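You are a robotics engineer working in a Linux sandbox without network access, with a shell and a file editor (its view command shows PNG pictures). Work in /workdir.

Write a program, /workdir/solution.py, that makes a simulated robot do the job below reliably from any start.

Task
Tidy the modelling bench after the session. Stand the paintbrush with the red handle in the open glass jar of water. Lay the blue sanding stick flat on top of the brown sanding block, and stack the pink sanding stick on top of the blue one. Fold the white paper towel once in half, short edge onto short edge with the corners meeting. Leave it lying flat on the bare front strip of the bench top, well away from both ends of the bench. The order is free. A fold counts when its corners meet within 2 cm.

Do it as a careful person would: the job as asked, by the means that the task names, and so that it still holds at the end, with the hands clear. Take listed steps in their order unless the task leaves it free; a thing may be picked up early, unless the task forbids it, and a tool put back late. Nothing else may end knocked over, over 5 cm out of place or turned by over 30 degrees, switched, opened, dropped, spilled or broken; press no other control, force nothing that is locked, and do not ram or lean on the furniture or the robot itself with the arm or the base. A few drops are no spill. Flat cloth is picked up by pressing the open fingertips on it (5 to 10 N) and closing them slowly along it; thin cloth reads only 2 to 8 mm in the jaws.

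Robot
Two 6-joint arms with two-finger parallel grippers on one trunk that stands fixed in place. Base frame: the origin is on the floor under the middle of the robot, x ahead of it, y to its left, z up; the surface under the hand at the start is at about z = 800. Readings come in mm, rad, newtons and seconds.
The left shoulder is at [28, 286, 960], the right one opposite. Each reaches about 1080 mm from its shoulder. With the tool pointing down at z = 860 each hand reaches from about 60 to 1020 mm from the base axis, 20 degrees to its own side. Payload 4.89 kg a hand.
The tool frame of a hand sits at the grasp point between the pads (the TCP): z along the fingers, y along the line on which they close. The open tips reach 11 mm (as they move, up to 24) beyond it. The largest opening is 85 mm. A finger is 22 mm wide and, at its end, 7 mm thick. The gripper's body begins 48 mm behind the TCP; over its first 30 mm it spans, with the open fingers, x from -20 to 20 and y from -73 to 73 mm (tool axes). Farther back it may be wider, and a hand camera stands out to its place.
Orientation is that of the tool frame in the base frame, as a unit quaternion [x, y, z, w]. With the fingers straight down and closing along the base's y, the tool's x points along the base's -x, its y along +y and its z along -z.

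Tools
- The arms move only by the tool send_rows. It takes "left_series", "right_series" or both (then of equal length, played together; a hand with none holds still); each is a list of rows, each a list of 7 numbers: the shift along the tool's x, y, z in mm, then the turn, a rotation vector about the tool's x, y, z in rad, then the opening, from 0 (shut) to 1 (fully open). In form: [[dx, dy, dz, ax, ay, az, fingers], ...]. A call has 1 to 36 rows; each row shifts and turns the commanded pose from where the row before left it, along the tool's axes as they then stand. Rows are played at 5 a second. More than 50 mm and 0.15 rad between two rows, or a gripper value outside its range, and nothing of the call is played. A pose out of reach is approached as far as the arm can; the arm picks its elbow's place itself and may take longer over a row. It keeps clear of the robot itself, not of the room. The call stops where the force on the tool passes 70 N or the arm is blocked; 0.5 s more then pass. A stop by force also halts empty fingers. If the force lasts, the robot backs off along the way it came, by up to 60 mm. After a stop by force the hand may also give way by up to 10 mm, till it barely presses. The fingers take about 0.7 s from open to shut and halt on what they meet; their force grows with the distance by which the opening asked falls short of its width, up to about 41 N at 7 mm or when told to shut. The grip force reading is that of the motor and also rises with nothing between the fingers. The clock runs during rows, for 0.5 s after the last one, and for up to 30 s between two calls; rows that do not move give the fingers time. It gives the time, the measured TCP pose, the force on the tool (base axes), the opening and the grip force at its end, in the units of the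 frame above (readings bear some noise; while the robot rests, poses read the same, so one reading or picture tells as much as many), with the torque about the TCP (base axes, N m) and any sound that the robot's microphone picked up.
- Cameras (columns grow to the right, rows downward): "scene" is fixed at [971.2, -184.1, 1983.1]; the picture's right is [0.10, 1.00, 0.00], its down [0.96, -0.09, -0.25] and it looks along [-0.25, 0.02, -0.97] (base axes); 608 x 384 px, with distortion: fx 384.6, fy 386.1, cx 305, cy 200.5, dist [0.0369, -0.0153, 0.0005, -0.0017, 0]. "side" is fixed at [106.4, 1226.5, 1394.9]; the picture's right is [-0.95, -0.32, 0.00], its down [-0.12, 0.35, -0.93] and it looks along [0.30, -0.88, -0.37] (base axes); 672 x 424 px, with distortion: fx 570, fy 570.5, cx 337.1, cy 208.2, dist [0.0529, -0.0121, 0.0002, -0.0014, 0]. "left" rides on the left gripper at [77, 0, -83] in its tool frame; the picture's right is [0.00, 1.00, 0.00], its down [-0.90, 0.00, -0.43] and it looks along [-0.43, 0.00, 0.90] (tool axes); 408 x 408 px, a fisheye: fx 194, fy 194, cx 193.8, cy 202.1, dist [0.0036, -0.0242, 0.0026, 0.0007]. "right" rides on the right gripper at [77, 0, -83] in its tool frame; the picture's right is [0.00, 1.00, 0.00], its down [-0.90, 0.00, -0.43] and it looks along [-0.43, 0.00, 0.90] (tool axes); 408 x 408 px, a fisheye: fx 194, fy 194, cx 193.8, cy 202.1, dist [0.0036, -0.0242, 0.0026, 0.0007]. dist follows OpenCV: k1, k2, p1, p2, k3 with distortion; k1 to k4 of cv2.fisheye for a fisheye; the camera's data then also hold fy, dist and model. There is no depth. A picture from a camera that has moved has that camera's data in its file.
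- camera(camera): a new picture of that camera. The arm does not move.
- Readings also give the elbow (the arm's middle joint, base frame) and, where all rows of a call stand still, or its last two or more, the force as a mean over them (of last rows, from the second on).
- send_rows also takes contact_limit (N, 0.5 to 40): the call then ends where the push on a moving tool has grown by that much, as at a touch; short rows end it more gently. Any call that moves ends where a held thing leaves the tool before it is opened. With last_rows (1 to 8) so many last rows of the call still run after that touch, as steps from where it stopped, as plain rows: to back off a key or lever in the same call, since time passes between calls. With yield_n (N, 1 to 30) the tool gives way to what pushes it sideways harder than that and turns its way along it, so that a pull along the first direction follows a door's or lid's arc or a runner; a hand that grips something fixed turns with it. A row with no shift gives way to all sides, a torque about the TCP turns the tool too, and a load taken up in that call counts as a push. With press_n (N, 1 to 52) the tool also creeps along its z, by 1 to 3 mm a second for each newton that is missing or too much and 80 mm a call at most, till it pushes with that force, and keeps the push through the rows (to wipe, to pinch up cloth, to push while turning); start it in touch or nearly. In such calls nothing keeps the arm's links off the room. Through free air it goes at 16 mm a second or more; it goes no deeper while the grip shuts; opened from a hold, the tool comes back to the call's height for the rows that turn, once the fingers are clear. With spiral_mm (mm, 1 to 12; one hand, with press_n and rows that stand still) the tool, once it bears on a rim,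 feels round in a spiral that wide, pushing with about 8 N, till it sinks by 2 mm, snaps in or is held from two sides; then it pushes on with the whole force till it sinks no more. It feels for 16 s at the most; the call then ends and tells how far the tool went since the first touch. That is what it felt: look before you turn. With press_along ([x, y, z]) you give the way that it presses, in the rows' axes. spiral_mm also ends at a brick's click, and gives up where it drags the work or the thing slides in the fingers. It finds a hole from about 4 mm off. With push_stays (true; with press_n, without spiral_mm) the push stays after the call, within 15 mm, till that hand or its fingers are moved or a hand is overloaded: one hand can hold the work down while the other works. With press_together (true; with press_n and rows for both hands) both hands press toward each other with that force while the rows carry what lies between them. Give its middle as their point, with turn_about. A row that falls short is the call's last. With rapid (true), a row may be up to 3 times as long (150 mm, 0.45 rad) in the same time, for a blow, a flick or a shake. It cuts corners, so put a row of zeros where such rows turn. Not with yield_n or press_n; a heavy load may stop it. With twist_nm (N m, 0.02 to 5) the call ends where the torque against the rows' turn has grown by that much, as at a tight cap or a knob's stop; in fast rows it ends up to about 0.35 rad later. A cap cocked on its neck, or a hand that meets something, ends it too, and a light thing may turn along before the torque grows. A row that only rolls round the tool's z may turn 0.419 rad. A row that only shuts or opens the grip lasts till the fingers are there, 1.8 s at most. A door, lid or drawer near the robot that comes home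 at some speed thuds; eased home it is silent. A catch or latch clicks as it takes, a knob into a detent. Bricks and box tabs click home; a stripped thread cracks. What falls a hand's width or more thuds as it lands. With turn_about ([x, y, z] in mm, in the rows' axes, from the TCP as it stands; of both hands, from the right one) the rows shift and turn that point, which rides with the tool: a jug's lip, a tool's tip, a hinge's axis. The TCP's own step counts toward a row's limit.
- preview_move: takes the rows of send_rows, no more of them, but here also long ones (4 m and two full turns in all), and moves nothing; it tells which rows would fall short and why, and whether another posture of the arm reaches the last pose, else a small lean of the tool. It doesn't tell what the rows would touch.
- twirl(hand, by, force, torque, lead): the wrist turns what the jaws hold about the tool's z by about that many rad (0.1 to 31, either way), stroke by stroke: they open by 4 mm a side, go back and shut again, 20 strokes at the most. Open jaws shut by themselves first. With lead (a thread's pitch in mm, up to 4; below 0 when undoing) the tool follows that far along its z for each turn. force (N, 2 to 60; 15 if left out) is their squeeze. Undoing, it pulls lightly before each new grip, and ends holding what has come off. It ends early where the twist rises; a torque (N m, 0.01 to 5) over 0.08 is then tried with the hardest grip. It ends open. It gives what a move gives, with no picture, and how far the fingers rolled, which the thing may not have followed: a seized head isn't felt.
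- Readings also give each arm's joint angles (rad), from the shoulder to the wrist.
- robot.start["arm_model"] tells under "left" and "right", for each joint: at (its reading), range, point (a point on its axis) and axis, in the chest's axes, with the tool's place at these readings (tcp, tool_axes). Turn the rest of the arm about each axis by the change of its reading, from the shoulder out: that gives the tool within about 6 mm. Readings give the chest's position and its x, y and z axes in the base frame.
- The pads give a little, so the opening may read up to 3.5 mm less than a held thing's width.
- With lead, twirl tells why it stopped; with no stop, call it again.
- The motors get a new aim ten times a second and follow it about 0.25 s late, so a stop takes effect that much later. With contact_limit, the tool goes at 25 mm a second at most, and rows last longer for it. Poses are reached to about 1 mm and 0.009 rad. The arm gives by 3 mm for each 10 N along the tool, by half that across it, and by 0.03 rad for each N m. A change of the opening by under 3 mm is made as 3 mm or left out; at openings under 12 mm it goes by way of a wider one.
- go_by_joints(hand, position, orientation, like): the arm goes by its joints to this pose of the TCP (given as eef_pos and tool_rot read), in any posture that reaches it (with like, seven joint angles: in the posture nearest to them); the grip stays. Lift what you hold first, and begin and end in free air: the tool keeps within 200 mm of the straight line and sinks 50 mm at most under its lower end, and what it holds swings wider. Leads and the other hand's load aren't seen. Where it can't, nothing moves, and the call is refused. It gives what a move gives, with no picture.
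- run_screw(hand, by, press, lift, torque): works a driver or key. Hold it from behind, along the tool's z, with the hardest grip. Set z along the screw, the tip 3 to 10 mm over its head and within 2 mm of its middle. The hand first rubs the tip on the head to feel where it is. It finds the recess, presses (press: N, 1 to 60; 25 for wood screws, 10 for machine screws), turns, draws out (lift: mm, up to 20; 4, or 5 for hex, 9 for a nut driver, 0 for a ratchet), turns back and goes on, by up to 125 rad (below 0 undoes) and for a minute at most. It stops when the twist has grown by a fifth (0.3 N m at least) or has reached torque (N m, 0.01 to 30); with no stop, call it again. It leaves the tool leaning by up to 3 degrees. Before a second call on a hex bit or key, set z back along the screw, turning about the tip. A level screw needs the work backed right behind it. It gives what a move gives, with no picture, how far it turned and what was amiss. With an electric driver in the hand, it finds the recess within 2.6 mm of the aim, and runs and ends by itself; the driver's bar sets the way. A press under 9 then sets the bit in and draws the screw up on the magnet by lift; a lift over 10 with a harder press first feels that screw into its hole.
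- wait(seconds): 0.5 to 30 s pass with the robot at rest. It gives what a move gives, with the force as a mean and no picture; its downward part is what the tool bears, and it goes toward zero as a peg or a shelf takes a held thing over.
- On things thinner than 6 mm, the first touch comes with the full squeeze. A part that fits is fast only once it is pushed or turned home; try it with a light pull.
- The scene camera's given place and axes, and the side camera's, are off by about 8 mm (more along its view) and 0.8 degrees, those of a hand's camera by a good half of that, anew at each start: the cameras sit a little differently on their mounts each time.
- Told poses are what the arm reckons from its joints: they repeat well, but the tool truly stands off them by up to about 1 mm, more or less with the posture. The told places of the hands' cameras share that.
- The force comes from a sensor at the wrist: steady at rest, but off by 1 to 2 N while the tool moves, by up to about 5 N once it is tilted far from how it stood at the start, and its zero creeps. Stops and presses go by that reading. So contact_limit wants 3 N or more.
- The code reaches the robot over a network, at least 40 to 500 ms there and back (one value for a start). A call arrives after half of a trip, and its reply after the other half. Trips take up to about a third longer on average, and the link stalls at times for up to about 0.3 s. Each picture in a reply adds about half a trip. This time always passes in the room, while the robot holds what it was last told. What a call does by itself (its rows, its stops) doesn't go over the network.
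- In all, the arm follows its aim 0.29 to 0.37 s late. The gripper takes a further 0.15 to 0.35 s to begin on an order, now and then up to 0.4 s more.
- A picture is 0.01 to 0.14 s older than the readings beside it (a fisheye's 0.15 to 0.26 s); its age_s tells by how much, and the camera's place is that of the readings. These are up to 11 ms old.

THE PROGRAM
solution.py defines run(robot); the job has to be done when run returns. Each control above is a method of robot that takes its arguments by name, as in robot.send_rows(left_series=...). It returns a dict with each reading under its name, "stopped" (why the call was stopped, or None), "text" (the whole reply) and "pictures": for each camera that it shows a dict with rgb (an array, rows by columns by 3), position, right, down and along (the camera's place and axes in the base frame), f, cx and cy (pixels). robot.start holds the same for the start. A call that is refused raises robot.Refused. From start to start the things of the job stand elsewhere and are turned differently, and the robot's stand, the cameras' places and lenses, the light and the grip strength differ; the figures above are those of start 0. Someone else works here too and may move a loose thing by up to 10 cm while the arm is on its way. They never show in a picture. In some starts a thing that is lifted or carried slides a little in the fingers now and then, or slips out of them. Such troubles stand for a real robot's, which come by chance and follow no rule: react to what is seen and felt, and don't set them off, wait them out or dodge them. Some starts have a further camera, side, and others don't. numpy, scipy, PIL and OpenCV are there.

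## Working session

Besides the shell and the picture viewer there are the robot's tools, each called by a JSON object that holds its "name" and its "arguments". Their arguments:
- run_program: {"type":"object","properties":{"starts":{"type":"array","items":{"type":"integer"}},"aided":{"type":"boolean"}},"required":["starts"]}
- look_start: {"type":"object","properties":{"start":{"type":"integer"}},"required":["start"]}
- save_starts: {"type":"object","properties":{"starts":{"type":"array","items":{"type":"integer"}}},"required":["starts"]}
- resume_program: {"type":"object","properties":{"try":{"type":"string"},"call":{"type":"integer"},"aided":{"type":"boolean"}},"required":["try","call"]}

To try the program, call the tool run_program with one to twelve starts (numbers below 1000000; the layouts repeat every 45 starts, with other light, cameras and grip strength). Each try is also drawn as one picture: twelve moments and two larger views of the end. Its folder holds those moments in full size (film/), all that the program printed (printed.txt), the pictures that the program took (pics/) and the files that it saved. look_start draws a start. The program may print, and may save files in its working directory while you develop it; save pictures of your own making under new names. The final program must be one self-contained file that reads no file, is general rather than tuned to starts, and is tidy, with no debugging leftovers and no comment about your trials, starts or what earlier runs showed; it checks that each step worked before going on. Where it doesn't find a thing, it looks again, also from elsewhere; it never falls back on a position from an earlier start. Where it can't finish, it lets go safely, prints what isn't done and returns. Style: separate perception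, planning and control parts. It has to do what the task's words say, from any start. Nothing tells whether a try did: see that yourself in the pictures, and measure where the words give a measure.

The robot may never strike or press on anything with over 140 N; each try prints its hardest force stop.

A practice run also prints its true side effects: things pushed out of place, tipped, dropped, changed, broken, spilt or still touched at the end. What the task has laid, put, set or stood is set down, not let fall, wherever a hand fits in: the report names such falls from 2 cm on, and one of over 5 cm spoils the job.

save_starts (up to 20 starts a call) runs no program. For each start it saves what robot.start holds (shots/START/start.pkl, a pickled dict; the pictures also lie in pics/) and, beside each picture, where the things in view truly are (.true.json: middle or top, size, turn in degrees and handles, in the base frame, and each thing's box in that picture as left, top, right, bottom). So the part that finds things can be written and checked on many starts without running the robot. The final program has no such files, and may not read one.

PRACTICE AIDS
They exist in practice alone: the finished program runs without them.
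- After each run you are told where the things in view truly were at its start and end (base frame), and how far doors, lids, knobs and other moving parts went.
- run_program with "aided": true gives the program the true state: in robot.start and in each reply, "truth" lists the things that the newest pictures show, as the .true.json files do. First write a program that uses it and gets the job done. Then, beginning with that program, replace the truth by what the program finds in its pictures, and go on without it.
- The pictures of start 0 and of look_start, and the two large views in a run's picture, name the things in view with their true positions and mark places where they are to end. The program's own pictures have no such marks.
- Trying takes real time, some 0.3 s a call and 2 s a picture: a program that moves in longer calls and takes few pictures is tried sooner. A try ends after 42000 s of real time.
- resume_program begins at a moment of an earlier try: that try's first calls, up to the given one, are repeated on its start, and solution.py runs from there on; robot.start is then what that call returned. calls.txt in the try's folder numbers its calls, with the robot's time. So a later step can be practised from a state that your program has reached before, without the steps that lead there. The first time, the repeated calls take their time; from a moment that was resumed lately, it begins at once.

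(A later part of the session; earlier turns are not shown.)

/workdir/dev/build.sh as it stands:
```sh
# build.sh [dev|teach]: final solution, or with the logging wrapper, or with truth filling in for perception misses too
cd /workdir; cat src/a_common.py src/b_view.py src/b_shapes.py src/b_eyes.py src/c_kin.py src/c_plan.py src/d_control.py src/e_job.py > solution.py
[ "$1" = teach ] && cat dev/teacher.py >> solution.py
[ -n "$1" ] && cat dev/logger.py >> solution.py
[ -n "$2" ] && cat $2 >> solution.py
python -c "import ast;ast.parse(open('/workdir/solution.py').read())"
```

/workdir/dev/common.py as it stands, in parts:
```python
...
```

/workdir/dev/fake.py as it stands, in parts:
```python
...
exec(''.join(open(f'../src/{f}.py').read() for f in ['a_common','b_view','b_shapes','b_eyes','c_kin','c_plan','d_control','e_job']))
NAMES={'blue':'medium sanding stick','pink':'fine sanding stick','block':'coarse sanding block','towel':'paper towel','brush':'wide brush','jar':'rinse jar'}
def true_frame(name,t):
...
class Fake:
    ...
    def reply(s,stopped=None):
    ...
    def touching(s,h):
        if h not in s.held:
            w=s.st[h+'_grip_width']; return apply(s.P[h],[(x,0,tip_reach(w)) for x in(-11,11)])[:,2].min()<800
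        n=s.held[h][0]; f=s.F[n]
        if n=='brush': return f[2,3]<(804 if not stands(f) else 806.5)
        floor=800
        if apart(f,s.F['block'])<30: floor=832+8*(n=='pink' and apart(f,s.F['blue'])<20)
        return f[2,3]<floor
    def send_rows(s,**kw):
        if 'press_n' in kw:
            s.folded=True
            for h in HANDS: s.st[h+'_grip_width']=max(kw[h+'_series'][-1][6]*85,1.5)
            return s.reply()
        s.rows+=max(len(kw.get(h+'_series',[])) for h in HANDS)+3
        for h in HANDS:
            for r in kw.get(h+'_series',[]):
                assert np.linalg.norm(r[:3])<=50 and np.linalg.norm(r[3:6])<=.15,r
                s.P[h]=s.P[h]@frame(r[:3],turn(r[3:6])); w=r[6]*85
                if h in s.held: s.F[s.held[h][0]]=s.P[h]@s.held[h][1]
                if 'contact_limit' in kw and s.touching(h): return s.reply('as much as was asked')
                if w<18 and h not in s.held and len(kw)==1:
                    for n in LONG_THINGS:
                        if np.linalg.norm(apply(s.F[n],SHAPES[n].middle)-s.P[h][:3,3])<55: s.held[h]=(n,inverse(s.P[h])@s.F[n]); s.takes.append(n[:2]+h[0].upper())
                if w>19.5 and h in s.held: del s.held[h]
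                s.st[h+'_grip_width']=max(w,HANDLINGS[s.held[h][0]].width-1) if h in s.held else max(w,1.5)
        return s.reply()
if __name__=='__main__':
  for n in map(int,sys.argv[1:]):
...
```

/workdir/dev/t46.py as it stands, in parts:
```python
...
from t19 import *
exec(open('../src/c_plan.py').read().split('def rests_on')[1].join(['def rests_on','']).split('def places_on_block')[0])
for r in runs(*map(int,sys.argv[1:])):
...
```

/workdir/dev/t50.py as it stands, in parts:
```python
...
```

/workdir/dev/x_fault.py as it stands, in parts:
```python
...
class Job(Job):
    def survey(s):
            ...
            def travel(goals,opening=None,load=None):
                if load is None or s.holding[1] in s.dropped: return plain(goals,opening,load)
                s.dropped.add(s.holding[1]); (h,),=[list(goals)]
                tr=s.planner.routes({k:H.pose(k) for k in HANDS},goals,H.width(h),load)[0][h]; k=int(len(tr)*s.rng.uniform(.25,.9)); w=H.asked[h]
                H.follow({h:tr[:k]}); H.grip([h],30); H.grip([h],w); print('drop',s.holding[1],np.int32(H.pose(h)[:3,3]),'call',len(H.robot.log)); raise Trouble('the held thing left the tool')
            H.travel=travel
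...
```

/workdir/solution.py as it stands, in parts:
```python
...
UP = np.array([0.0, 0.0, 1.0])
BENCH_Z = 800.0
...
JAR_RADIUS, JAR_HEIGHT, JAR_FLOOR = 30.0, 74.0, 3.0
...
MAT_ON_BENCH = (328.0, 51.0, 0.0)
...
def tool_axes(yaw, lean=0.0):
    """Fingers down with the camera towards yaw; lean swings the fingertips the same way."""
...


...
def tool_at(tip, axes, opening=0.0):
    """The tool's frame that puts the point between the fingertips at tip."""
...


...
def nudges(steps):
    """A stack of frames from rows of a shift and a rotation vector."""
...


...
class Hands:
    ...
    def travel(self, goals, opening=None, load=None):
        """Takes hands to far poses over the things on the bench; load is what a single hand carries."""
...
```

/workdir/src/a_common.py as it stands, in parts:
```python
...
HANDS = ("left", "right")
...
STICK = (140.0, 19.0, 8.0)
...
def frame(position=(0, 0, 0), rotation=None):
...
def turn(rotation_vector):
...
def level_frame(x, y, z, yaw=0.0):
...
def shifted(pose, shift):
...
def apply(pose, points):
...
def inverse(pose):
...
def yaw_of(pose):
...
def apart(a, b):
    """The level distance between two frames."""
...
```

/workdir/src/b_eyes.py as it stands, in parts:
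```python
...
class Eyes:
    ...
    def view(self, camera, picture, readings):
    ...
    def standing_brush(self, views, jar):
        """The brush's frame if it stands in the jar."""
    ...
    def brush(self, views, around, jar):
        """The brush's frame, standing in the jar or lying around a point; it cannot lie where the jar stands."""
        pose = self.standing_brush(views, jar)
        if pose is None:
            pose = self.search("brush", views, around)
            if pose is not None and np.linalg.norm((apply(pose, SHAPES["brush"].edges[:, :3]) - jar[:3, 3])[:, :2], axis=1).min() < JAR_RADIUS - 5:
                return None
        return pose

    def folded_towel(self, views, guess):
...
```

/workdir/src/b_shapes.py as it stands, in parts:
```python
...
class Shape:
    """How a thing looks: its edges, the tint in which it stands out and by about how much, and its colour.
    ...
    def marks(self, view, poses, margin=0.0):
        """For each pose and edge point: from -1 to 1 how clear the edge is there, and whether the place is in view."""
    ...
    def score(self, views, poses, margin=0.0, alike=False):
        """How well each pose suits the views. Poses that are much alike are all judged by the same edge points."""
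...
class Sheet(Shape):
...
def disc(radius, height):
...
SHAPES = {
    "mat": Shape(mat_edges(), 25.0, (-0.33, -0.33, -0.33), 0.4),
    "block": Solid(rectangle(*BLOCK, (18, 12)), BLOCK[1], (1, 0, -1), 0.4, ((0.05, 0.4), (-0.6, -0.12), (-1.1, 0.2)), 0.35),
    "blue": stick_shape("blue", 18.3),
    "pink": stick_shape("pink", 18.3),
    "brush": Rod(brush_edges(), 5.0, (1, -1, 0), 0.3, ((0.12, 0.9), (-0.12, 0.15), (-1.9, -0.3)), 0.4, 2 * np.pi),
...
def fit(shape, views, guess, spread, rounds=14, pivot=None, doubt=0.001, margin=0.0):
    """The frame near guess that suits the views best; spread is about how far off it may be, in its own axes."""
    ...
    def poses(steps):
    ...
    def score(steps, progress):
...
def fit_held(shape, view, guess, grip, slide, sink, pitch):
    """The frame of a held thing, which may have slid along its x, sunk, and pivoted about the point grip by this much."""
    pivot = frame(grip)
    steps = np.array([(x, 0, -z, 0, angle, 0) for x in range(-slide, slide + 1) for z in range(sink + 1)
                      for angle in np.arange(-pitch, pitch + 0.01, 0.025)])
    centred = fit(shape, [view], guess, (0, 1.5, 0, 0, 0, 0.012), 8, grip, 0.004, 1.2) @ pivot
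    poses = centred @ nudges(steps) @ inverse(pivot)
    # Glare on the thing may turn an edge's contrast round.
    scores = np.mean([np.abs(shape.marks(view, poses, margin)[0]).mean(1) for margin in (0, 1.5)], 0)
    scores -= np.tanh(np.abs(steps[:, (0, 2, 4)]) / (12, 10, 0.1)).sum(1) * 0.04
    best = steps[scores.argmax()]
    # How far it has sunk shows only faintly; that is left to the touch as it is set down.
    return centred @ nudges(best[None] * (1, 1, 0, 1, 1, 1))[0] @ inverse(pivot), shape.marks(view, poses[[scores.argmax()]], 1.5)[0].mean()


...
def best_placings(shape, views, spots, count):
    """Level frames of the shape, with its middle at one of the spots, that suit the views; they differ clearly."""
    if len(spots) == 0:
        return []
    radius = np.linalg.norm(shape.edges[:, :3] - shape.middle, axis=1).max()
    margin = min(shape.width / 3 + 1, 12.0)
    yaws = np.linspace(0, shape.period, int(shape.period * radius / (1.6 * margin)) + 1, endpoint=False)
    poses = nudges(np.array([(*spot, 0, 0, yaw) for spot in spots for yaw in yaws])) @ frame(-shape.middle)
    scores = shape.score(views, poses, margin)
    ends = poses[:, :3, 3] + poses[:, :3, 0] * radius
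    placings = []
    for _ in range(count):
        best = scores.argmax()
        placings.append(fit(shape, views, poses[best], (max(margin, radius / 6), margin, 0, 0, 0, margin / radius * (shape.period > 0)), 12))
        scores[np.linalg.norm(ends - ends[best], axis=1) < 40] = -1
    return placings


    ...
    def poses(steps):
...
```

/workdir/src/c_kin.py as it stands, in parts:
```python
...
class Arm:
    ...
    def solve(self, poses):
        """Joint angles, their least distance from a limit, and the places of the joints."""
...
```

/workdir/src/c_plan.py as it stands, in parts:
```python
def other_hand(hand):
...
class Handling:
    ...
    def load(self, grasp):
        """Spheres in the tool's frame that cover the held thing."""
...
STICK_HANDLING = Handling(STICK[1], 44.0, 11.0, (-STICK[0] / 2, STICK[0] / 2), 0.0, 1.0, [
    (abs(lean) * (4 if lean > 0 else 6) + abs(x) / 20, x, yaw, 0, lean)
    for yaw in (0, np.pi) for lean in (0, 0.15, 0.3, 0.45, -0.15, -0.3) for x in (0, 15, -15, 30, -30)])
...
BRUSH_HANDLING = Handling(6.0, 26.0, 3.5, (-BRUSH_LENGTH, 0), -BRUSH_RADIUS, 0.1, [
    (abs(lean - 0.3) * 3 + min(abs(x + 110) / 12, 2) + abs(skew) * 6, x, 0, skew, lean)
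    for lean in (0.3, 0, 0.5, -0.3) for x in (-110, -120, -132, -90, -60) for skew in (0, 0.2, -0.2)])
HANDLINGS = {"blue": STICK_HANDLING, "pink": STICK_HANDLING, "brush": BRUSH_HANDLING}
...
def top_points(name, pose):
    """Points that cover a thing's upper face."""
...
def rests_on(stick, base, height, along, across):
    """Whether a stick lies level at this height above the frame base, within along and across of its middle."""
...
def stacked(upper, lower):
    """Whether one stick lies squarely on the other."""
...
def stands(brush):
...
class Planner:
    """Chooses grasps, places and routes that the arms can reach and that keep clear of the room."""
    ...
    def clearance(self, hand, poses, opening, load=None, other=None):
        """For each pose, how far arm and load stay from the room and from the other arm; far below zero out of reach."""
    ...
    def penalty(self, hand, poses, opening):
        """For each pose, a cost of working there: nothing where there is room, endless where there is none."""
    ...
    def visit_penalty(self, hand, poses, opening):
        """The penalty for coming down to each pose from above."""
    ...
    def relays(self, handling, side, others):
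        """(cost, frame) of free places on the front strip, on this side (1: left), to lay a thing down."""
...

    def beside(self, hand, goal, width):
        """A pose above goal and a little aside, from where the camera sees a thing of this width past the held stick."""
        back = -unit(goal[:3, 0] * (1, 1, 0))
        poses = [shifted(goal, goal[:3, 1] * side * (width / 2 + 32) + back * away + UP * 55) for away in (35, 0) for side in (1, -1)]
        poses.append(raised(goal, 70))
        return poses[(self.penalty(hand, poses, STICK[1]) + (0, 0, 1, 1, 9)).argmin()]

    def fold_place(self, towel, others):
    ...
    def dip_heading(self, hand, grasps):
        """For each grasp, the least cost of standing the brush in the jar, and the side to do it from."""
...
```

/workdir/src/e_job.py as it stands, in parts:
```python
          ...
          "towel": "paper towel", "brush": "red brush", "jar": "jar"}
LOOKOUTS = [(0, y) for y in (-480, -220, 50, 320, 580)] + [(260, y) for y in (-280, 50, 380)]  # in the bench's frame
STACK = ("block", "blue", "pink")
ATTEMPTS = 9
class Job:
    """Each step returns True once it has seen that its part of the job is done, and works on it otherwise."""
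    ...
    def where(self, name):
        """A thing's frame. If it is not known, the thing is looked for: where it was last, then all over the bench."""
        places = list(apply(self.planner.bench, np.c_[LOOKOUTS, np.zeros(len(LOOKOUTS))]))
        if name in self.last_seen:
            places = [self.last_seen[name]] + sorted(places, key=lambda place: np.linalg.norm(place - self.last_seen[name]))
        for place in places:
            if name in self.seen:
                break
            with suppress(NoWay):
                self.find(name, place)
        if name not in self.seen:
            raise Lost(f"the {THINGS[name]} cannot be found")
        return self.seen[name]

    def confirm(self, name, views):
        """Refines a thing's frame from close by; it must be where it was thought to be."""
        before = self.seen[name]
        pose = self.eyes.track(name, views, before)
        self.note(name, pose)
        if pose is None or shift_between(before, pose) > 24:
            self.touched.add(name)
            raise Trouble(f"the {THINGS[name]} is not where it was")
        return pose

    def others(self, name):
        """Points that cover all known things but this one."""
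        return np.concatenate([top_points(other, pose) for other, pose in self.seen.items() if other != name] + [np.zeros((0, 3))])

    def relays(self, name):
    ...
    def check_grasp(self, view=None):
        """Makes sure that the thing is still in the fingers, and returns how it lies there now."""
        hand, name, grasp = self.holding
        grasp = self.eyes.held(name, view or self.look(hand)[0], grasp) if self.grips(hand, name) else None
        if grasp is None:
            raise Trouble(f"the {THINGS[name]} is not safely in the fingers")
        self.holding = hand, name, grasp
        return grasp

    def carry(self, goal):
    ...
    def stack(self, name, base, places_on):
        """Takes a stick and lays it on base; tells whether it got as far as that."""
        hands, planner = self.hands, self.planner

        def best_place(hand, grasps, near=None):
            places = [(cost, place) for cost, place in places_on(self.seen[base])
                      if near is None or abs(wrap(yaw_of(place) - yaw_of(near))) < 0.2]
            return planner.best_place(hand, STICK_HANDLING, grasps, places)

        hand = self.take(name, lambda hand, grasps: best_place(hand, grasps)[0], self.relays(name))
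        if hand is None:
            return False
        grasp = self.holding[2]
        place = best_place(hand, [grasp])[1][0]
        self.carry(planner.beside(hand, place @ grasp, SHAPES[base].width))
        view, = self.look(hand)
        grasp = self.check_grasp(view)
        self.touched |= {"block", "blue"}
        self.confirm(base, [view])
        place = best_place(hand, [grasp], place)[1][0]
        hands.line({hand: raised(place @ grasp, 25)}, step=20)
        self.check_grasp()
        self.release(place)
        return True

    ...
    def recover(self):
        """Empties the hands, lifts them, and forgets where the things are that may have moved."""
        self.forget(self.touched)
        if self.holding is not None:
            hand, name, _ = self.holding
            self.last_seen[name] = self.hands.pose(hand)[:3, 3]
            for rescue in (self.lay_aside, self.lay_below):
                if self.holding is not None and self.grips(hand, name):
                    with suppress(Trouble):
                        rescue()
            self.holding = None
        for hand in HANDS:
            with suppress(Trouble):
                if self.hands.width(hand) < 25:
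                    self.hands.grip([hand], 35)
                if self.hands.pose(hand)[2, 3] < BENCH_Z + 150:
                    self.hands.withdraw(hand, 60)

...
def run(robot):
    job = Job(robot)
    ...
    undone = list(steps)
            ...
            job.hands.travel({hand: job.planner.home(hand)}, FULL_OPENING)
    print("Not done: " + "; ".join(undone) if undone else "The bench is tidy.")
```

```bash
cd /workdir/dev; cat > fuzz.py <<'E'
# fake robot with random perception misses, moved things and drops, and a collision monitor
import sys
exec(open('fake.py').read().split("if __name__")[0])
_Eyes=Eyes
class Eyes(_Eyes):
    def miss(s): return s.r.rng.random()<s.r.pmiss and s.r.pics>8
    def track(s,n,v,g):
        p=super().track(n,v,g); return None if p is None or s.miss() or apart(p,g)>15 else p
    def search(s,n,v,a=None):
        p=super().search(n,v,a)
        if p is None or any(h[0]==n for h in s.r.held.values()): return None
        if a is not None and (s.miss() or np.linalg.norm((apply(p,SHAPES[n].middle)-a)[:2])>190): return None
        return p
    def brush(s,v,a,j): return s.search('brush',v,a)
    def held(s,n,v,g): return None if s.miss() else g
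class Fuzz(Fake):
    def __init__(s,n,seed):
        super().__init__(n); s.rng=np.random.default_rng(seed*100+n); s.pmiss=.07; s.mon=Planner(s.start); s.mon.bench=s.B; s.worst={}; s.calls=0; s.ev=[]; s.moves=0
    def free(s,n,f):
        pts=top_points(n,f); b=apply(inverse(s.B),pts)
        if n=='block': return 180<b[:,0].min() and b[:,0].max()<480 and -190<b[:,1].min() and b[:,1].max()<0
        if b[:,0].min()<-148 or b[:,0].max()>172 or np.abs(b[:,1]).max()>600: return False
        return all(np.linalg.norm(pts[:,None,:2]-top_points(k,s.F[k])[:,:2],axis=-1).min()>12 for k in s.F if k!=n)
    def send_rows(s,**kw):
        s.calls+=1; P0=dict(s.P); n=max(len(kw.get(h+'_series',[])) for h in HANDS); high=all(s.P[h][2,3]>925 for h in HANDS)
        if high and n>8 and s.calls>5 and s.moves<2 and s.rng.random()<.12:
            k=s.rng.choice(list(s.F)); a=s.rng.uniform(0,6.3); f=shifted(s.F[k],s.rng.uniform(30,100)*np.array([np.cos(a),np.sin(a),0]))
            ok=s.F[k][2,3]<806 and not(k=='towel' and s.folded) and not(k in('jar','brush') and stands(s.F['brush'])) and not(k=='block' and s.F['blue'][2,3]>810)
            if ok and s.free(k,f): s.F[k]=f; s.moves+=1; s.ev.append(f'move-{k}@{s.calls}')
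        drop=None
        if s.held and n>8 and 'contact_limit' not in kw and s.rng.random()<.1:
            cut=int(n*s.rng.uniform(.2,.9)); kw={k:v[:cut] for k,v in kw.items()}; drop,=s.held
        r=super().send_rows(**kw); T={}
        for h in HANDS:
            T[h]=[P0[h]]
            for row in kw.get(h+'_series',[]): T[h].append(T[h][-1]@frame(row[:3],turn(row[3:6])))
        if not r['stopped'] and 'press_n' not in kw:
            m=max(map(len,T.values())); T={h:np.array(T[h]+[T[h][-1]]*(m-len(T[h]))) for h in HANDS}
            s.mon.jar=s.F['jar']; s.mon.brush_in_jar=False
            for h in HANDS:
                if h+'_series' in kw:
                    c=s.mon.clearance(h,T[h],s.st[h+'_grip_width'],None,T[other_hand(h)]).min(0)
                    for key,v in(('room',c[0]),('arms',c[1])):
                        if v<s.worst.get(key,(99,))[0]: s.worst[key]=(round(v),s.calls)
        if drop:
            k=s.held[drop][0]; mid=apply(s.F[k],SHAPES[k].middle); f=level_frame(mid[0],mid[1],800+4*(k=='brush'),yaw_of(s.F[k])+s.rng.normal(0,.3))@frame(-SHAPES[k].middle*(1,1,0))
            if s.free(k,f):
                del s.held[drop]; s.F[k]=f; s.st[drop+'_grip_width']=HANDLINGS[k].squeeze; s.ev.append(f'drop-{k}@{s.calls}')
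            return s.reply('the held thing left the tool')
        return r
if __name__=='__main__':
  for seed in map(int,sys.argv[1].split(',')):
   for n in (map(int,sys.argv[2:]) if sys.argv[2:] else range(45)):
    f=Fuzz(n,seed); o=io.StringIO()
    with contextlib.redirect_stdout(o):
        try: run(f)
        except Exception as e: print('FATAL',traceback.format_exc()[-500:])
    L=o.getvalue().splitlines(); done=stacked(f.F['pink'],f.F['blue']) and rests_on(f.F['blue'],f.F['block'],30,20,14) and f.folded and stands(f.F['brush'])
    bad=not done or L[-1]!='The bench is tidy.' or f.worst['room'][0]<-3 or f.worst['arms'][0]<-9 or any('way' in l or 'cannot' in l or 'no ' in l for l in L)
    if bad or sys.argv[2:]: print(seed,n,'done' if done else 'UNDONE',f.worst,*f.ev,' | '.join(l.replace('Setback: the ','').replace(' sanding stick','').replace(' is not where it was',' moved').replace(' is not safely in the fingers',' loose') for l in L)[-330:],flush=True)
E
(timeout 550 python fuzz.py 1,2 > g1.txt 2>&1 &); timeout 550 python fuzz.py 3,4 > g2.txt 2>&1; sleep 10; cat g1.txt g2.txt | wc -l; cat g1.txt g2.txt | cut -c1-400 | head -30
```

```text
19
1 0 done {'arms': (3, 82), 'room': (21, 92)} blue loose | the sanding block cannot be found | The bench is tidy.
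1 14 done {'room': (21, 89), 'arms': (3, 79)} drop-pink@55 move-pink@59 move-pink@77 held thing left the tool | pink loose | the pink cannot be found | The bench is tidy.
1 28 done {'room': (20, 45), 'arms': (3, 55)} move-brush@44 move-pink@71 held thing left the tool | the blue cannot be found | red brush moved | red brush moved | The bench is tidy.
1 37 done {'room': (-11, 104), 'arms': (3, 41)} move-jar@47 drop-brush@131 move-jar@133 paper towel moved | paper towel moved | paper towel moved | paper towel moved | jar moved | held thing left the tool | jar moved | The bench is tidy.
2 10 UNDONE {'room': (-9, 95), 'arms': (3, 52)} move-jar@59 no hand can take it there | Setback: no hand can take it there | Setback: no hand can take it there | Setback: no hand can take it there | Setback: no hand can take it there | Setback: no hand can take it there | Setback: no hand can take it there | Setback: no hand can take it there | Not done: standing the red brush in the jar
2 11 done {'room': (21, 60), 'arms': (3, 49)} the sanding block cannot be found | Not done: stacking thes on the block
2 13 UNDONE {'room': (-1, 72), 'arms': (3, 48)} no hand can take it there | Setback: no hand can take it there | Setback: no hand can take it there | Setback: no hand can take it there | Setback: no hand can take it there | Setback: no hand can take it there | Setback: no hand can take it there | Setback: no hand can take it there | Not done: standing the red brush in the jar
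2 24 done {'room': (21, 44), 'arms': (3, 34)} drop-brush@55 move-jar@83 held thing left the tool | the red brush cannot be found | The bench is tidy.
2 26 done {'room': (16, 138), 'arms': (3, 69)} move-brush@39 move-brush@119 blue loose | Setback: there is no free way for the right hand | red brush moved | red brush loose | red brush loose | The bench is tidy.
2 28 done {'room': (20, 96), 'arms': (3, 49)} drop-pink@26 held thing left the tool | paper towel moved | the pink cannot be found | Not done: stacking thes on the block
2 36 done {'arms': (1, 75), 'room': (-1, 122)} move-towel@62 move-brush@77 pink loose | the sanding block cannot be found | paper towel moved | paper towel moved | red brush moved | red brush loose | jar moved | The bench is tidy.
2 38 done {'room': (21, 87), 'arms': (3, 77)} move-pink@105 pink moved | pink loose | the sanding block cannot be found | red brush loose | The bench is tidy.
3 6 done {'room': (21, 77), 'arms': (3, 67)} drop-blue@13 drop-brush@89 held thing left the tool | the sanding block cannot be found | red brush loose | The bench is tidy.
3 24 done {'room': (21, 82), 'arms': (3, 72)} sanding block moved | the pink cannot be found | red brush moved | red brush loose | The bench is tidy.
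3 28 done {'room': (20, 43), 'arms': (3, 53)} the sanding block cannot be found | The bench is tidy.
3 42 done {'room': (21, 147), 'arms': (3, 143)} drop-pink@45 move-towel@53 move-brush@72 drop-brush@106 blue loose | held thing left the tool | paper towel moved | the paper towel cannot be found | red brush moved | held thing left the tool | red brush moved | The bench is tidy.
4 2 done {'room': (-9, 102), 'arms': (3, 57)} move-jar@59 move-brush@106 blue loose | pink moved | paper towel moved | red brush loose | jar moved | The bench is tidy.
4 20 done {'room': (21, 78), 'arms': (3, 68)} move-pink@42 move-brush@51 sanding block moved | pink moved | pink moved | red brush moved | the sanding block cannot be found | Not done: stacking thes on the block
4 26 done {'room': (16, 86), 'arms': (3, 35)} paper towel moved | the sanding block cannot be found | Not done: stacking thes on the block
```

```bash
cd /workdir/dev; cat > t51.py <<'E'
import sys
exec(open('fuzz.py').read().split("if __name__=='__main__':\n  for seed")[0])
for seed,n in((2,13),(2,10)):
    f=Fuzz(n,seed); o=io.StringIO(); F0={k:v.copy() for k,v in f.F.items()}
    with contextlib.redirect_stdout(o): run(f)
    print(seed,n,f.takes,f.ev,[l[9:40] for l in o.getvalue().splitlines()][:5]); print('bench',f.B[:2,3])
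    for k in('brush','jar','towel'): print(k,np.round(apply(F0[k],SHAPES[k].middle)),round(yaw_of(F0[k]),2),'->',np.round(apply(f.F[k],SHAPES[k].middle)),round(yaw_of(f.F[k]),2))
    p=Planner(f.start); p.bench=f.B; p.jar=f.F['jar']; H=BRUSH_HANDLING
    for h in HANDS: print(h,'take',p.visit_penalty(h,f.F['brush']@H.approaches,H.opening).min().round(1),'clear',p.clearance(h,f.F['brush']@H.approaches,H.opening)[:,0].max().round(),'dip',p.dip_heading(h,H.grasps)[0].min().round(1))
E
python t51.py
```

```text
2 13 ['blL', 'blR', 'piR', 'brR'] [] ['the jar is not where it was', 'no hand can take it there', 'no hand can take it there', 'no hand can take it there', 'no hand can take it there']
bench [545. -50.]
brush [ 443. -490.  804.] 1.36 -> [ 528. -413.  849.] -2.68
jar [ 520. -420.  842.] -3.09 -> [ 520. -420.  842.] -3.09
towel [570.   0. 802.] 0.06 -> [570.   0. 802.] 0.06
left take inf clear -1000.0 dip 3.0
right take inf clear 8.0 dip 0.0
2 10 ['blL', 'blL', 'piR', 'brR', 'brR'] ['move-jar@59'] ['the blue sanding stick is not s', 'the jar is not where it was', 'the jar is not where it was', 'no hand can take it there', 'no hand can take it there']
bench [395. -50.]
brush [ 314. -468.  804.] 1.2 -> [ 467. -552.  827.] 2.48
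jar [ 500. -469.  842.] 1.17 -> [ 469. -550.  842.] 1.17
towel [420.   0. 802.] 0.06 -> [420.   0. 802.] 0.06
left take inf clear 5.0 dip inf
right take inf clear 2.0 dip 0.2
```

```bash
cd /workdir/dev; cat > t51.py <<'E'
import sys
exec(open('fuzz.py').read().split("if __name__=='__main__':\n  for seed")[0])
_la=Job.lay_aside
def la(s):
    try: _la(s)
    except Trouble as t: print('   lay_aside:',t,[x.name for x in traceback.extract_tb(t.__traceback__)][1:]); raise
    if s.holding: print('   lay_aside: no place',len(s.relays(s.holding[1])))
Job.lay_aside=la
for seed,n in((2,13),(2,10)):
    f=Fuzz(n,seed); o=io.StringIO()
    with contextlib.redirect_stdout(o): run(f)
    print(*o.getvalue().splitlines()[:5],sep='\n')
E
python t51.py
```

```text
Setback: the jar is not where it was
   lay_aside: the held thing left the tool ['lay_aside', 'where', 'find', 'inspect', 'carry', 'travel', 'follow']
Setback: no hand can take it there
Setback: no hand can take it there
Setback: no hand can take it there
Setback: the blue sanding stick is not safely in the fingers
Setback: the jar is not where it was
Setback: the jar is not where it was
   lay_aside: the held thing left the tool ['lay_aside', 'where', 'find', 'inspect', 'carry', 'travel', 'follow']
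Setback: no hand can take it there
```

```bash
cd /workdir; python - <<'E'
def sub(f,a,b):
    s=open(f).read(); assert s.count(a)==1,(f,a,s.count(a)); open(f,'w').write(s.replace(a,b))
f='src/e_job.py'
sub(f,'''LOOKOUTS = [(0, y) for y in (-480, -220, 50, 320, 580)] + [(260, y) for y in (-280, 50, 380)]  # in the bench's frame
''','''LOOKOUTS = [(0, y, 0) for y in range(-540, 600, 215)] + [(290, y, 0) for y in range(-330, 400, 180)]  # in the bench's frame
''')
sub(f,'''        places = list(apply(self.planner.bench, np.c_[LOOKOUTS, np.zeros(len(LOOKOUTS))]))
        if name in self.last_seen:
            places = [self.last_seen[name]] + sorted(places, key=lambda place: np.linalg.norm(place - self.last_seen[name]))
''','''        places = list(apply(self.planner.bench, LOOKOUTS))
        if name in self.last_seen:
            last = self.last_seen[name]
            places = [last, *sorted(places, key=lambda place: np.linalg.norm(place - last)), last + (-50, 0, 0)]
''')
sub(f,'''        return np.concatenate([top_points(other, pose) for other, pose in self.seen.items() if other != name] + [np.zeros((0, 3))])
''','''        poses = self.seen if self.fold_place is None else {"towel": self.fold_place, **self.seen}
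        return np.concatenate([top_points(other, pose) for other, pose in poses.items() if other != name] + [np.zeros((0, 3))])
''')
sub(f,"for rescue in (self.lay_aside, self.lay_below):","for rescue in [self.lay_aside] * 3 + [self.lay_below]:")
E
cd dev; (timeout 560 python fuzz.py 1,2,5 > g1.txt 2>&1 &); timeout 560 python fuzz.py 3,4,6 > g2.txt 2>&1; sleep 10; cat g1.txt g2.txt | wc -l; cat g1.txt g2.txt | cut -c1-330 | head -30
```

```text
4
2 26 done {'room': (16, 139), 'arms': (3, 69)} move-brush@39 move-brush@120 blue loose | Setback: there is no free way for the right hand | red brush moved | red brush loose | red brush loose | The bench is tidy.
5 26 done {'room': (21, 125), 'arms': (3, 115)} move-block@10 move-jar@127 drop-brush@136 blue moved | blue moved | blue loose | Setback: there is no free way for the right hand | Setback: there is no free way for the right hand | sanding block moved | blue moved | held thing left the tool | jar moved | The bench is tidy.
6 5 done {'room': (-13, 61), 'arms': (3, 42)} move-jar@6 move-brush@118 held thing left the tool | red brush loose | jar moved | red brush loose | red brush moved | The bench is tidy.
6 26 done {'room': (21, 119), 'arms': (3, 109)} drop-blue@14 move-jar@36 move-blue@59 held thing left the tool | Setback: there is no free way for the right hand | blue moved | Setback: there is no free way for the right hand | Setback: there is no free way for the right hand | red brush moved | red brush moved | jar moved | The
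```

```bash
cd /workdir/dev; cat > t52.py <<'E'
import sys
exec(open('fuzz.py').read().split("if __name__=='__main__':\n  for seed")[0])
_r=Planner.route
def route(s,hand,start,goal,opening,load=None,other=None):
    try: return _r(s,hand,start,goal,opening,load,other)
    except NoWay:
        print('  ',hand,[x.name for x in traceback.extract_stack()][-7:-3],np.round(start[:3,3]),np.round(goal[:3,3]),s.clearance(hand,[start,goal],opening,load,other).round().tolist(),s.arms[hand].solve(np.array([start,goal]))[0][1].round(2),s.arms[hand].solve(np.array([goal]))[1].round(2),file=sys.stderr); raise
Planner.route=route
for seed,n in((2,26),(5,26),(6,26)):
    f=Fuzz(n,seed); o=io.StringIO()
    with contextlib.redirect_stdout(o): run(f)
print(np.round(f.F['block'][:3,3]),yaw_of(f.F['block']),f.B[:3,3])
E
python t52.py 2>&1 | cut -c1-260
```

```text
   right ['work', 'stack_sticks', 'stack', 'carry'] [414. 170. 853.] [835. -36. 913.] [[60.0, 173.0], [-10.0, 507.0]] [0.31 0.92 0.87 1.93 1.6  0.17] [0.75]
   right ['work', 'stack_sticks', 'stack', 'carry'] [414. 170. 853.] [835. -36. 913.] [[60.0, 173.0], [-10.0, 507.0]] [0.31 0.92 0.87 1.93 1.6  0.17] [0.75]
   right ['work', 'stack_sticks', 'stack', 'carry'] [414. 170. 853.] [835. -36. 913.] [[60.0, 173.0], [-10.0, 507.0]] [0.31 0.92 0.87 1.93 1.6  0.17] [0.75]
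   right ['work', 'stack_sticks', 'stack', 'carry'] [454. 136. 856.] [835. -36. 913.] [[63.0, 213.0], [-10.0, 507.0]] [0.31 0.92 0.87 1.93 1.6  0.17] [0.75]
   right ['work', 'stack_sticks', 'stack', 'carry'] [414. 170. 853.] [835. -36. 913.] [[60.0, 173.0], [-10.0, 507.0]] [0.31 0.92 0.87 1.93 1.6  0.17] [0.75]
   right ['work', 'stack_sticks', 'stack', 'carry'] [442. 152. 853.] [835. -36. 913.] [[60.0, 203.0], [-10.0, 507.0]] [0.31 0.92 0.87 1.93 1.6  0.17] [0.75]
[ 827. -101.  802.] -3.001966313430247 [395. -50. 800.]
```

```bash
cd /workdir; python - <<'E'
def sub(f,a,b):
    s=open(f).read(); assert s.count(a)==1,(f,a,s.count(a)); open(f,'w').write(s.replace(a,b))
f='src/c_plan.py'
sub(f,"def beside(self, hand, goal, width):","def beside(self, hand, goal, width, load):")
sub(f,'''        return poses[(self.penalty(hand, poses, STICK[1]) + (0, 0, 1, 1, 9)).argmin()]
''','''        tightness = np.maximum(0, 8 - self.clearance(hand, poses, STICK[1], load).min(1)) / 3
        return poses[(self.penalty(hand, poses, STICK[1]) + tightness + (0, 0, 1, 1, 9)).argmin()]
''')
sub('src/e_job.py',"self.carry(planner.beside(hand, place @ grasp, SHAPES[base].width))","self.carry(planner.beside(hand, place @ grasp, SHAPES[base].width, STICK_HANDLING.load(grasp)))")
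E
cd dev; python t52.py 2>&1 | cut -c1-200; (python fake.py $(seq 0 22) > f1.txt 2>&1; timeout 400 python fuzz.py 7,8 > g1.txt 2>&1 ) & (python fake.py $(seq 23 44) > f2.txt 2>&1; timeout 400 python fuzz.py 9,10 > g2.txt 2>&1); wait; cat f1.txt f2.txt | grep -v "[RL] The bench is tidy" | cut -c1-250; cat g1.txt g2.txt | cut -c1-330
```

```text
[ 827. -101.  802.] -3.001966313430247 [395. -50. 800.]
8 26 UNDONE {'room': (21, 94), 'arms': (3, 84)} move-brush@97 move-jar@167 o free way for the right hand | Setback: there is no free way for the right hand | Setback: there is no free way for the right hand | Setback: there is no free way for the right hand | Setback: there is no free way for the right hand | Setback: there is n
```

```bash
cd /workdir/dev; sed -i 's/((2,26),(5,26),(6,26))/((8,26),)/' t52.py; python t52.py 2>&1 | cut -c1-200 | uniq | head -8; python - <<'E'
from common import *
d,T=load(26)
B=np.array(T['bench front']['top'])
for k,t in T.items():
    c=t.get('centre',t.get('top'))
    if c is not None and c[0]-B[0]>380 and abs(c[1]-B[1])<350: print(k,np.array(c)-B,t.get('size'))
E
```

```text
   right ['stand_brush', 'take', 'lay_down', 'carry'] [ 261. -493.  856.] [ 354. -170.  851.] [[38.0, 315.0], [57.0, 368.0]] [ 0.43 -0.    2.57  2.85  1.69  0.41] [0.2]
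   right ['work', 'recover', 'lay_aside', 'carry'] [ 261. -493.  856.] [ 354. -170.  851.] [[38.0, 315.0], [57.0, 368.0]] [ 0.43 -0.    2.57  2.85  1.69  0.41] [0.2]
   right ['stand_brush', 'take', 'lay_down', 'carry'] [ 261. -493.  854.] [ 354. -170.  851.] [[36.0, 317.0], [57.0, 368.0]] [ 0.43 -0.    2.57  2.85  1.69  0.41] [0.2]
   right ['work', 'recover', 'lay_aside', 'carry'] [ 261. -493.  854.] [ 354. -170.  851.] [[36.0, 317.0], [57.0, 368.0]] [ 0.43 -0.    2.57  2.85  1.69  0.41] [0.2]
   right ['work', 'recover', 'lay_aside', 'carry'] [ 261. -493.  855.] [ 354. -170.  851.] [[37.0, 316.0], [57.0, 368.0]] [ 0.43 -0.    2.57  2.85  1.69  0.41] [0.2]
   right ['stand_brush', 'take', 'lay_down', 'carry'] [ 261. -493.  855.] [ 354. -170.  851.] [[37.0, 316.0], [57.0, 368.0]] [ 0.43 -0.    2.57  2.85  1.69  0.41] [0.2]
   right ['work', 'recover', 'lay_aside', 'carry'] [ 261. -493.  855.] [ 354. -170.  851.] [[37.0, 316.0], [57.0, 368.0]] [ 0.43 -0.    2.57  2.85  1.69  0.41] [0.2]
   right ['stand_brush', 'take', 'lay_down', 'carry'] [ 261. -493.  855.] [ 354. -170.  851.] [[37.0, 316.0], [57.0, 368.0]] [ 0.43 -0.    2.57  2.85  1.69  0.41] [0.2]
coarse sanding block [432. -51.  17.] [110.0, 62.0, 30.0]
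cement brush cap [ 530. -275.   31.] [30.0, 30.0, 47.0]
```

View /workdir/start0/pics/000_scene.png

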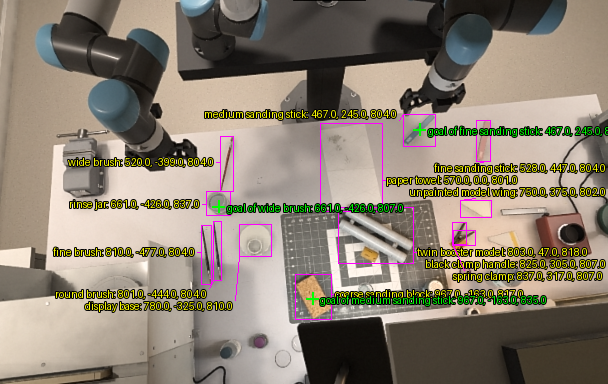

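```bash
cd /workdir; sh dev/build.sh; python - <<'E'
import ast,re,collections
src=open('solution.py').read(); t=ast.parse(src)
names=collections.Counter(re.findall(r'[A-Za-z_]\w*',src))
defs=[n.name for n in ast.walk(t) if isinstance(n,(ast.FunctionDef,ast.ClassDef))]+[x.id for n in t.body if isinstance(n,ast.Assign) for tg in n.targets for x in ast.walk(tg) if isinstance(x,ast.Name)]+[n.attr for n in ast.walk(t) if isinstance(n,ast.Attribute) and isinstance(n.ctx,ast.Store)]
print('used once:',[d for d in set(defs) if names[d]<2])
for f in ast.walk(t):
    if isinstance(f,ast.FunctionDef):
        st={n.id for n in ast.walk(f) if isinstance(n,ast.Name) and isinstance(n.ctx,ast.Store)}|{a.arg for a in f.args.args}; ld={n.id for n in ast.walk(f) if isinstance(n,ast.Name) and isinstance(n.ctx,ast.Load)}
        if st-ld-{'_','self'}: print(f.name,st-ld-{'_','self'})
L=src.splitlines(); print(len(L),'lines; longest',sorted(map(len,L))[-8:], sum(len(l)>130 for l in L)); print([l.strip() for l in L if 'print(' in l or 'open(' in l])
E
awk 'length>130{print FILENAME":"FNR": "$0}' src/*.py
```

```text
used once: ['run']
outline {'eyes'}
1646 lines; longest [135, 137, 139, 140, 140, 140, 141, 147] 10
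['def footprint(size, spacing=10.0):', 'colours = self.colours_at(footprint((400, 400), 16) + (point[0], point[1], BENCH_Z))', 'return apply(pose, footprint(size, 7.0) + UP * size[2])', 'print(lost)', 'print("Setback:", trouble)', 'print("Not done: " + "; ".join(undone) if undone else "The bench is tidy.")']
src/b_eyes.py:127:             if pose is not None and np.linalg.norm((apply(pose, SHAPES["brush"].edges[:, :3]) - jar[:3, 3])[:, :2], axis=1).min() < JAR_RADIUS - 5:
src/b_shapes.py:128:     "jar": Shape(disc(28.0, 41.5), 56.0, (-1.1, 0.25, 0.75), 0.05, ((-0.13, -0.01), (-0.05, 0.07), (-0.62, -0.08)), 0.6, 0.0, 0.17),
src/b_shapes.py:171:     return centred @ nudges(best[None] * (1, 1, 0, 1, 1, 1))[0] @ inverse(pivot), shape.marks(view, poses[[scores.argmax()]], 1.5)[0].mean()
src/b_shapes.py:211:         placings.append(fit(shape, views, poses[best], (max(margin, radius / 6), margin, 0, 0, 0, margin / radius * (shape.period > 0)), 12))
src/b_shapes.py:223:         return np.mean([SHAPES["mat"].score([view], view.pose @ np.linalg.inv(view.pose @ errors[hand]) @ mats, 8 * 0.001 ** progress, True)
src/c_plan.py:51: DIP_STAGES = [(0, JAR_HEIGHT + 35, 0.33), (0, JAR_HEIGHT + 13, 0.33), (0, JAR_HEIGHT - 5, 0.33), (12, 22, 0.36), (14, JAR_FLOOR + 3, 0.38)]
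src/c_plan.py:261:         for swing, lean, out, up in itertools.product(np.arange(-6, 6) * np.pi / 6, (0, 0.25, 0.5), (0, -60, 60, -120, 120, -200), (0, 60)):
src/c_plan.py:326:         poses = [shifted(goal, goal[:3, 1] * side * (width / 2 + 32) + back * away + UP * 55) for away in (35, 0) for side in (1, -1)]
src/e_job.py:53:             hands.travel({hand: frame((ahead, planner.arms[hand].side * 250, BENCH_Z + 330), tool_axes(np.pi, 0.3)) for hand in HANDS})
src/e_job.py:60:             hands.travel({hand: tool_at(apply(planner.bench, (x, MAT_ON_BENCH[1] + side * 180, height)), tool_axes(np.pi - side * swing))
```

```bash
cd /workdir; python - <<'E'
def sub(f,a,b):
    s=open(f).read(); assert s.count(a)==1,(f,a,s.count(a)); open(f,'w').write(s.replace(a,b))
sub('src/b_eyes.py','''        pose = self.standing_brush(views, jar)
        if pose is None:
            pose = self.search("brush", views, around)
            if pose is not None and np.linalg.norm((apply(pose, SHAPES["brush"].edges[:, :3]) - jar[:3, 3])[:, :2], axis=1).min() < JAR_RADIUS - 5:
                return None
        return pose
''','''        standing = self.standing_brush(views, jar)
        if standing is not None:
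            return standing
        lying = self.search("brush", views, around)
        if lying is None:
            return None
        from_jar = apply(inverse(jar) @ lying, SHAPES["brush"].edges[:, :3])[:, :2]
        return lying if np.linalg.norm(from_jar, axis=1).min() > JAR_RADIUS - 5 else None
''')
f='src/b_shapes.py'
sub(f,'''    "jar": Shape(disc(28.0, 41.5), 56.0, (-1.1, 0.25, 0.75), 0.05, ((-0.13, -0.01), (-0.05, 0.07), (-0.62, -0.08)), 0.6, 0.0, 0.17),
''','''    # The glass hardly shows; the jar is known by the surface of its water.
    "jar": Shape(disc(28.0, 41.5), 56.0, (-1.1, 0.25, 0.75), 0.05, ((-0.13, -0.01), (-0.05, 0.07), (-0.62, -0.08)),
                 period=0.0, chance=0.17),
''')
sub(f,'''    """The frame of a held thing, which may have slid along its x, sunk, and pivoted about the point grip by this much."""
''','''    """A held thing's frame and how clearly it shows; it may have slid, sunk and pivoted about grip by this much."""
''')
sub(f,'''    best = steps[scores.argmax()]
    # How far it has sunk shows only faintly; that is left to the touch as it is set down.
    return centred @ nudges(best[None] * (1, 1, 0, 1, 1, 1))[0] @ inverse(pivot), shape.marks(view, poses[[scores.argmax()]], 1.5)[0].mean()
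''','''    best = [scores.argmax()]
    # How far it has sunk shows only faintly; that is left to the touch as it is set down.
    pose = centred @ nudges(steps[best] * (1, 1, 0, 1, 1, 1))[0] @ inverse(pivot)
    return pose, shape.marks(view, poses[best], 1.5)[0].mean()
''')
sub(f,'''        placings.append(fit(shape, views, poses[best], (max(margin, radius / 6), margin, 0, 0, 0, margin / radius * (shape.period > 0)), 12))
''','''        placings.append(fit(shape, views, poses[best], spread, 12))
''')
sub(f,'''    placings = []
''','''    spread = (max(margin, radius / 6), margin, 0, 0, 0, margin / radius * (shape.period > 0))
    placings = []
''')
sub(f,'''        return np.mean([SHAPES["mat"].score([view], view.pose @ np.linalg.inv(view.pose @ errors[hand]) @ mats, 8 * 0.001 ** progress, True)
''','''        margin = 8 * 0.001 ** progress
        return np.mean([SHAPES["mat"].score([view], view.pose @ np.linalg.inv(view.pose @ errors[hand]) @ mats, margin, True)
''')
f='src/c_plan.py'
sub(f,'''(0, JAR_HEIGHT - 5, 0.33), (12, 22''','''(0, JAR_HEIGHT - 5, 0.33),
              (12, 22''')
sub(f,'''        for swing, lean, out, up in itertools.product(np.arange(-6, 6) * np.pi / 6, (0, 0.25, 0.5), (0, -60, 60, -120, 120, -200), (0, 60)):
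''','''        swings = np.arange(-6, 6) * np.pi / 6
        for swing, lean, out, up in itertools.product(swings, (0, 0.25, 0.5), (0, -60, 60, -120, 120, -200), (0, 60)):
''')
sub(f,'''back * away + UP * 55) for away''','''back * away + UP * 55)
                 for away''')
f='src/e_job.py'
sub(f,'''            hands.travel({hand: frame((ahead, planner.arms[hand].side * 250, BENCH_Z + 330), tool_axes(np.pi, 0.3)) for hand in HANDS})
''','''            hands.travel({hand: frame((ahead, y, BENCH_Z + 330), tool_axes(np.pi, 0.3)) for hand, y in zip(HANDS, (250, -250))})
''')
sub(f,'''            hands.travel({hand: tool_at(apply(planner.bench, (x, MAT_ON_BENCH[1] + side * 180, height)), tool_axes(np.pi - side * swing))
''','''            hands.travel({hand: tool_at(apply(planner.bench, (x, MAT_ON_BENCH[1] + side * 180, height)),
                                        tool_axes(np.pi - side * swing))
''')
E
sh dev/build.sh; cd dev; python t50.py | tail -4; python fake.py 0 7 26 | cut -c1-100; python t21.py 022_start1072 | head -8 | cut -c1-150; cd ..; tail -3 solution.py; grep -c "_Logged\|truth" solution.py; mkdir -p versions; cp solution.py versions/v1.py
```

```text
[[0.   0.44 0.46 0.  ]
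 [0.03 1.16 1.2  0.02]
 [0.05 1.8  1.9  0.12]
 [0.08 2.   2.58 0.18]]
0 1.6s sim 215s pics 45 blR piL piR brR The bench is tidy.
7 1.8s sim 213s pics 45 blR piL piR brR The bench is tidy.
26 1.9s sim 198s pics 45 blL piL brR brR The bench is tidy.
022_start1072 survey blue 1.6 pink 0.9 block 1.1 jar 1.2 brush 2.5 towel 1.8 20s
   31 blue:1.8 towel:1.9
   72 pink:1.5
   96 pink:1.4 block:2.1
   135 jar:1.0 brush:2.2
   162 pink:1.5 block:1.9
   166 pink:2.1 block:1.9
   170 jar:1.6
        with suppress(Trouble):
            job.hands.travel({hand: job.planner.home(hand)}, FULL_OPENING)
    print("Not done: " + "; ".join(undone) if undone else "The bench is tidy.")
0
```

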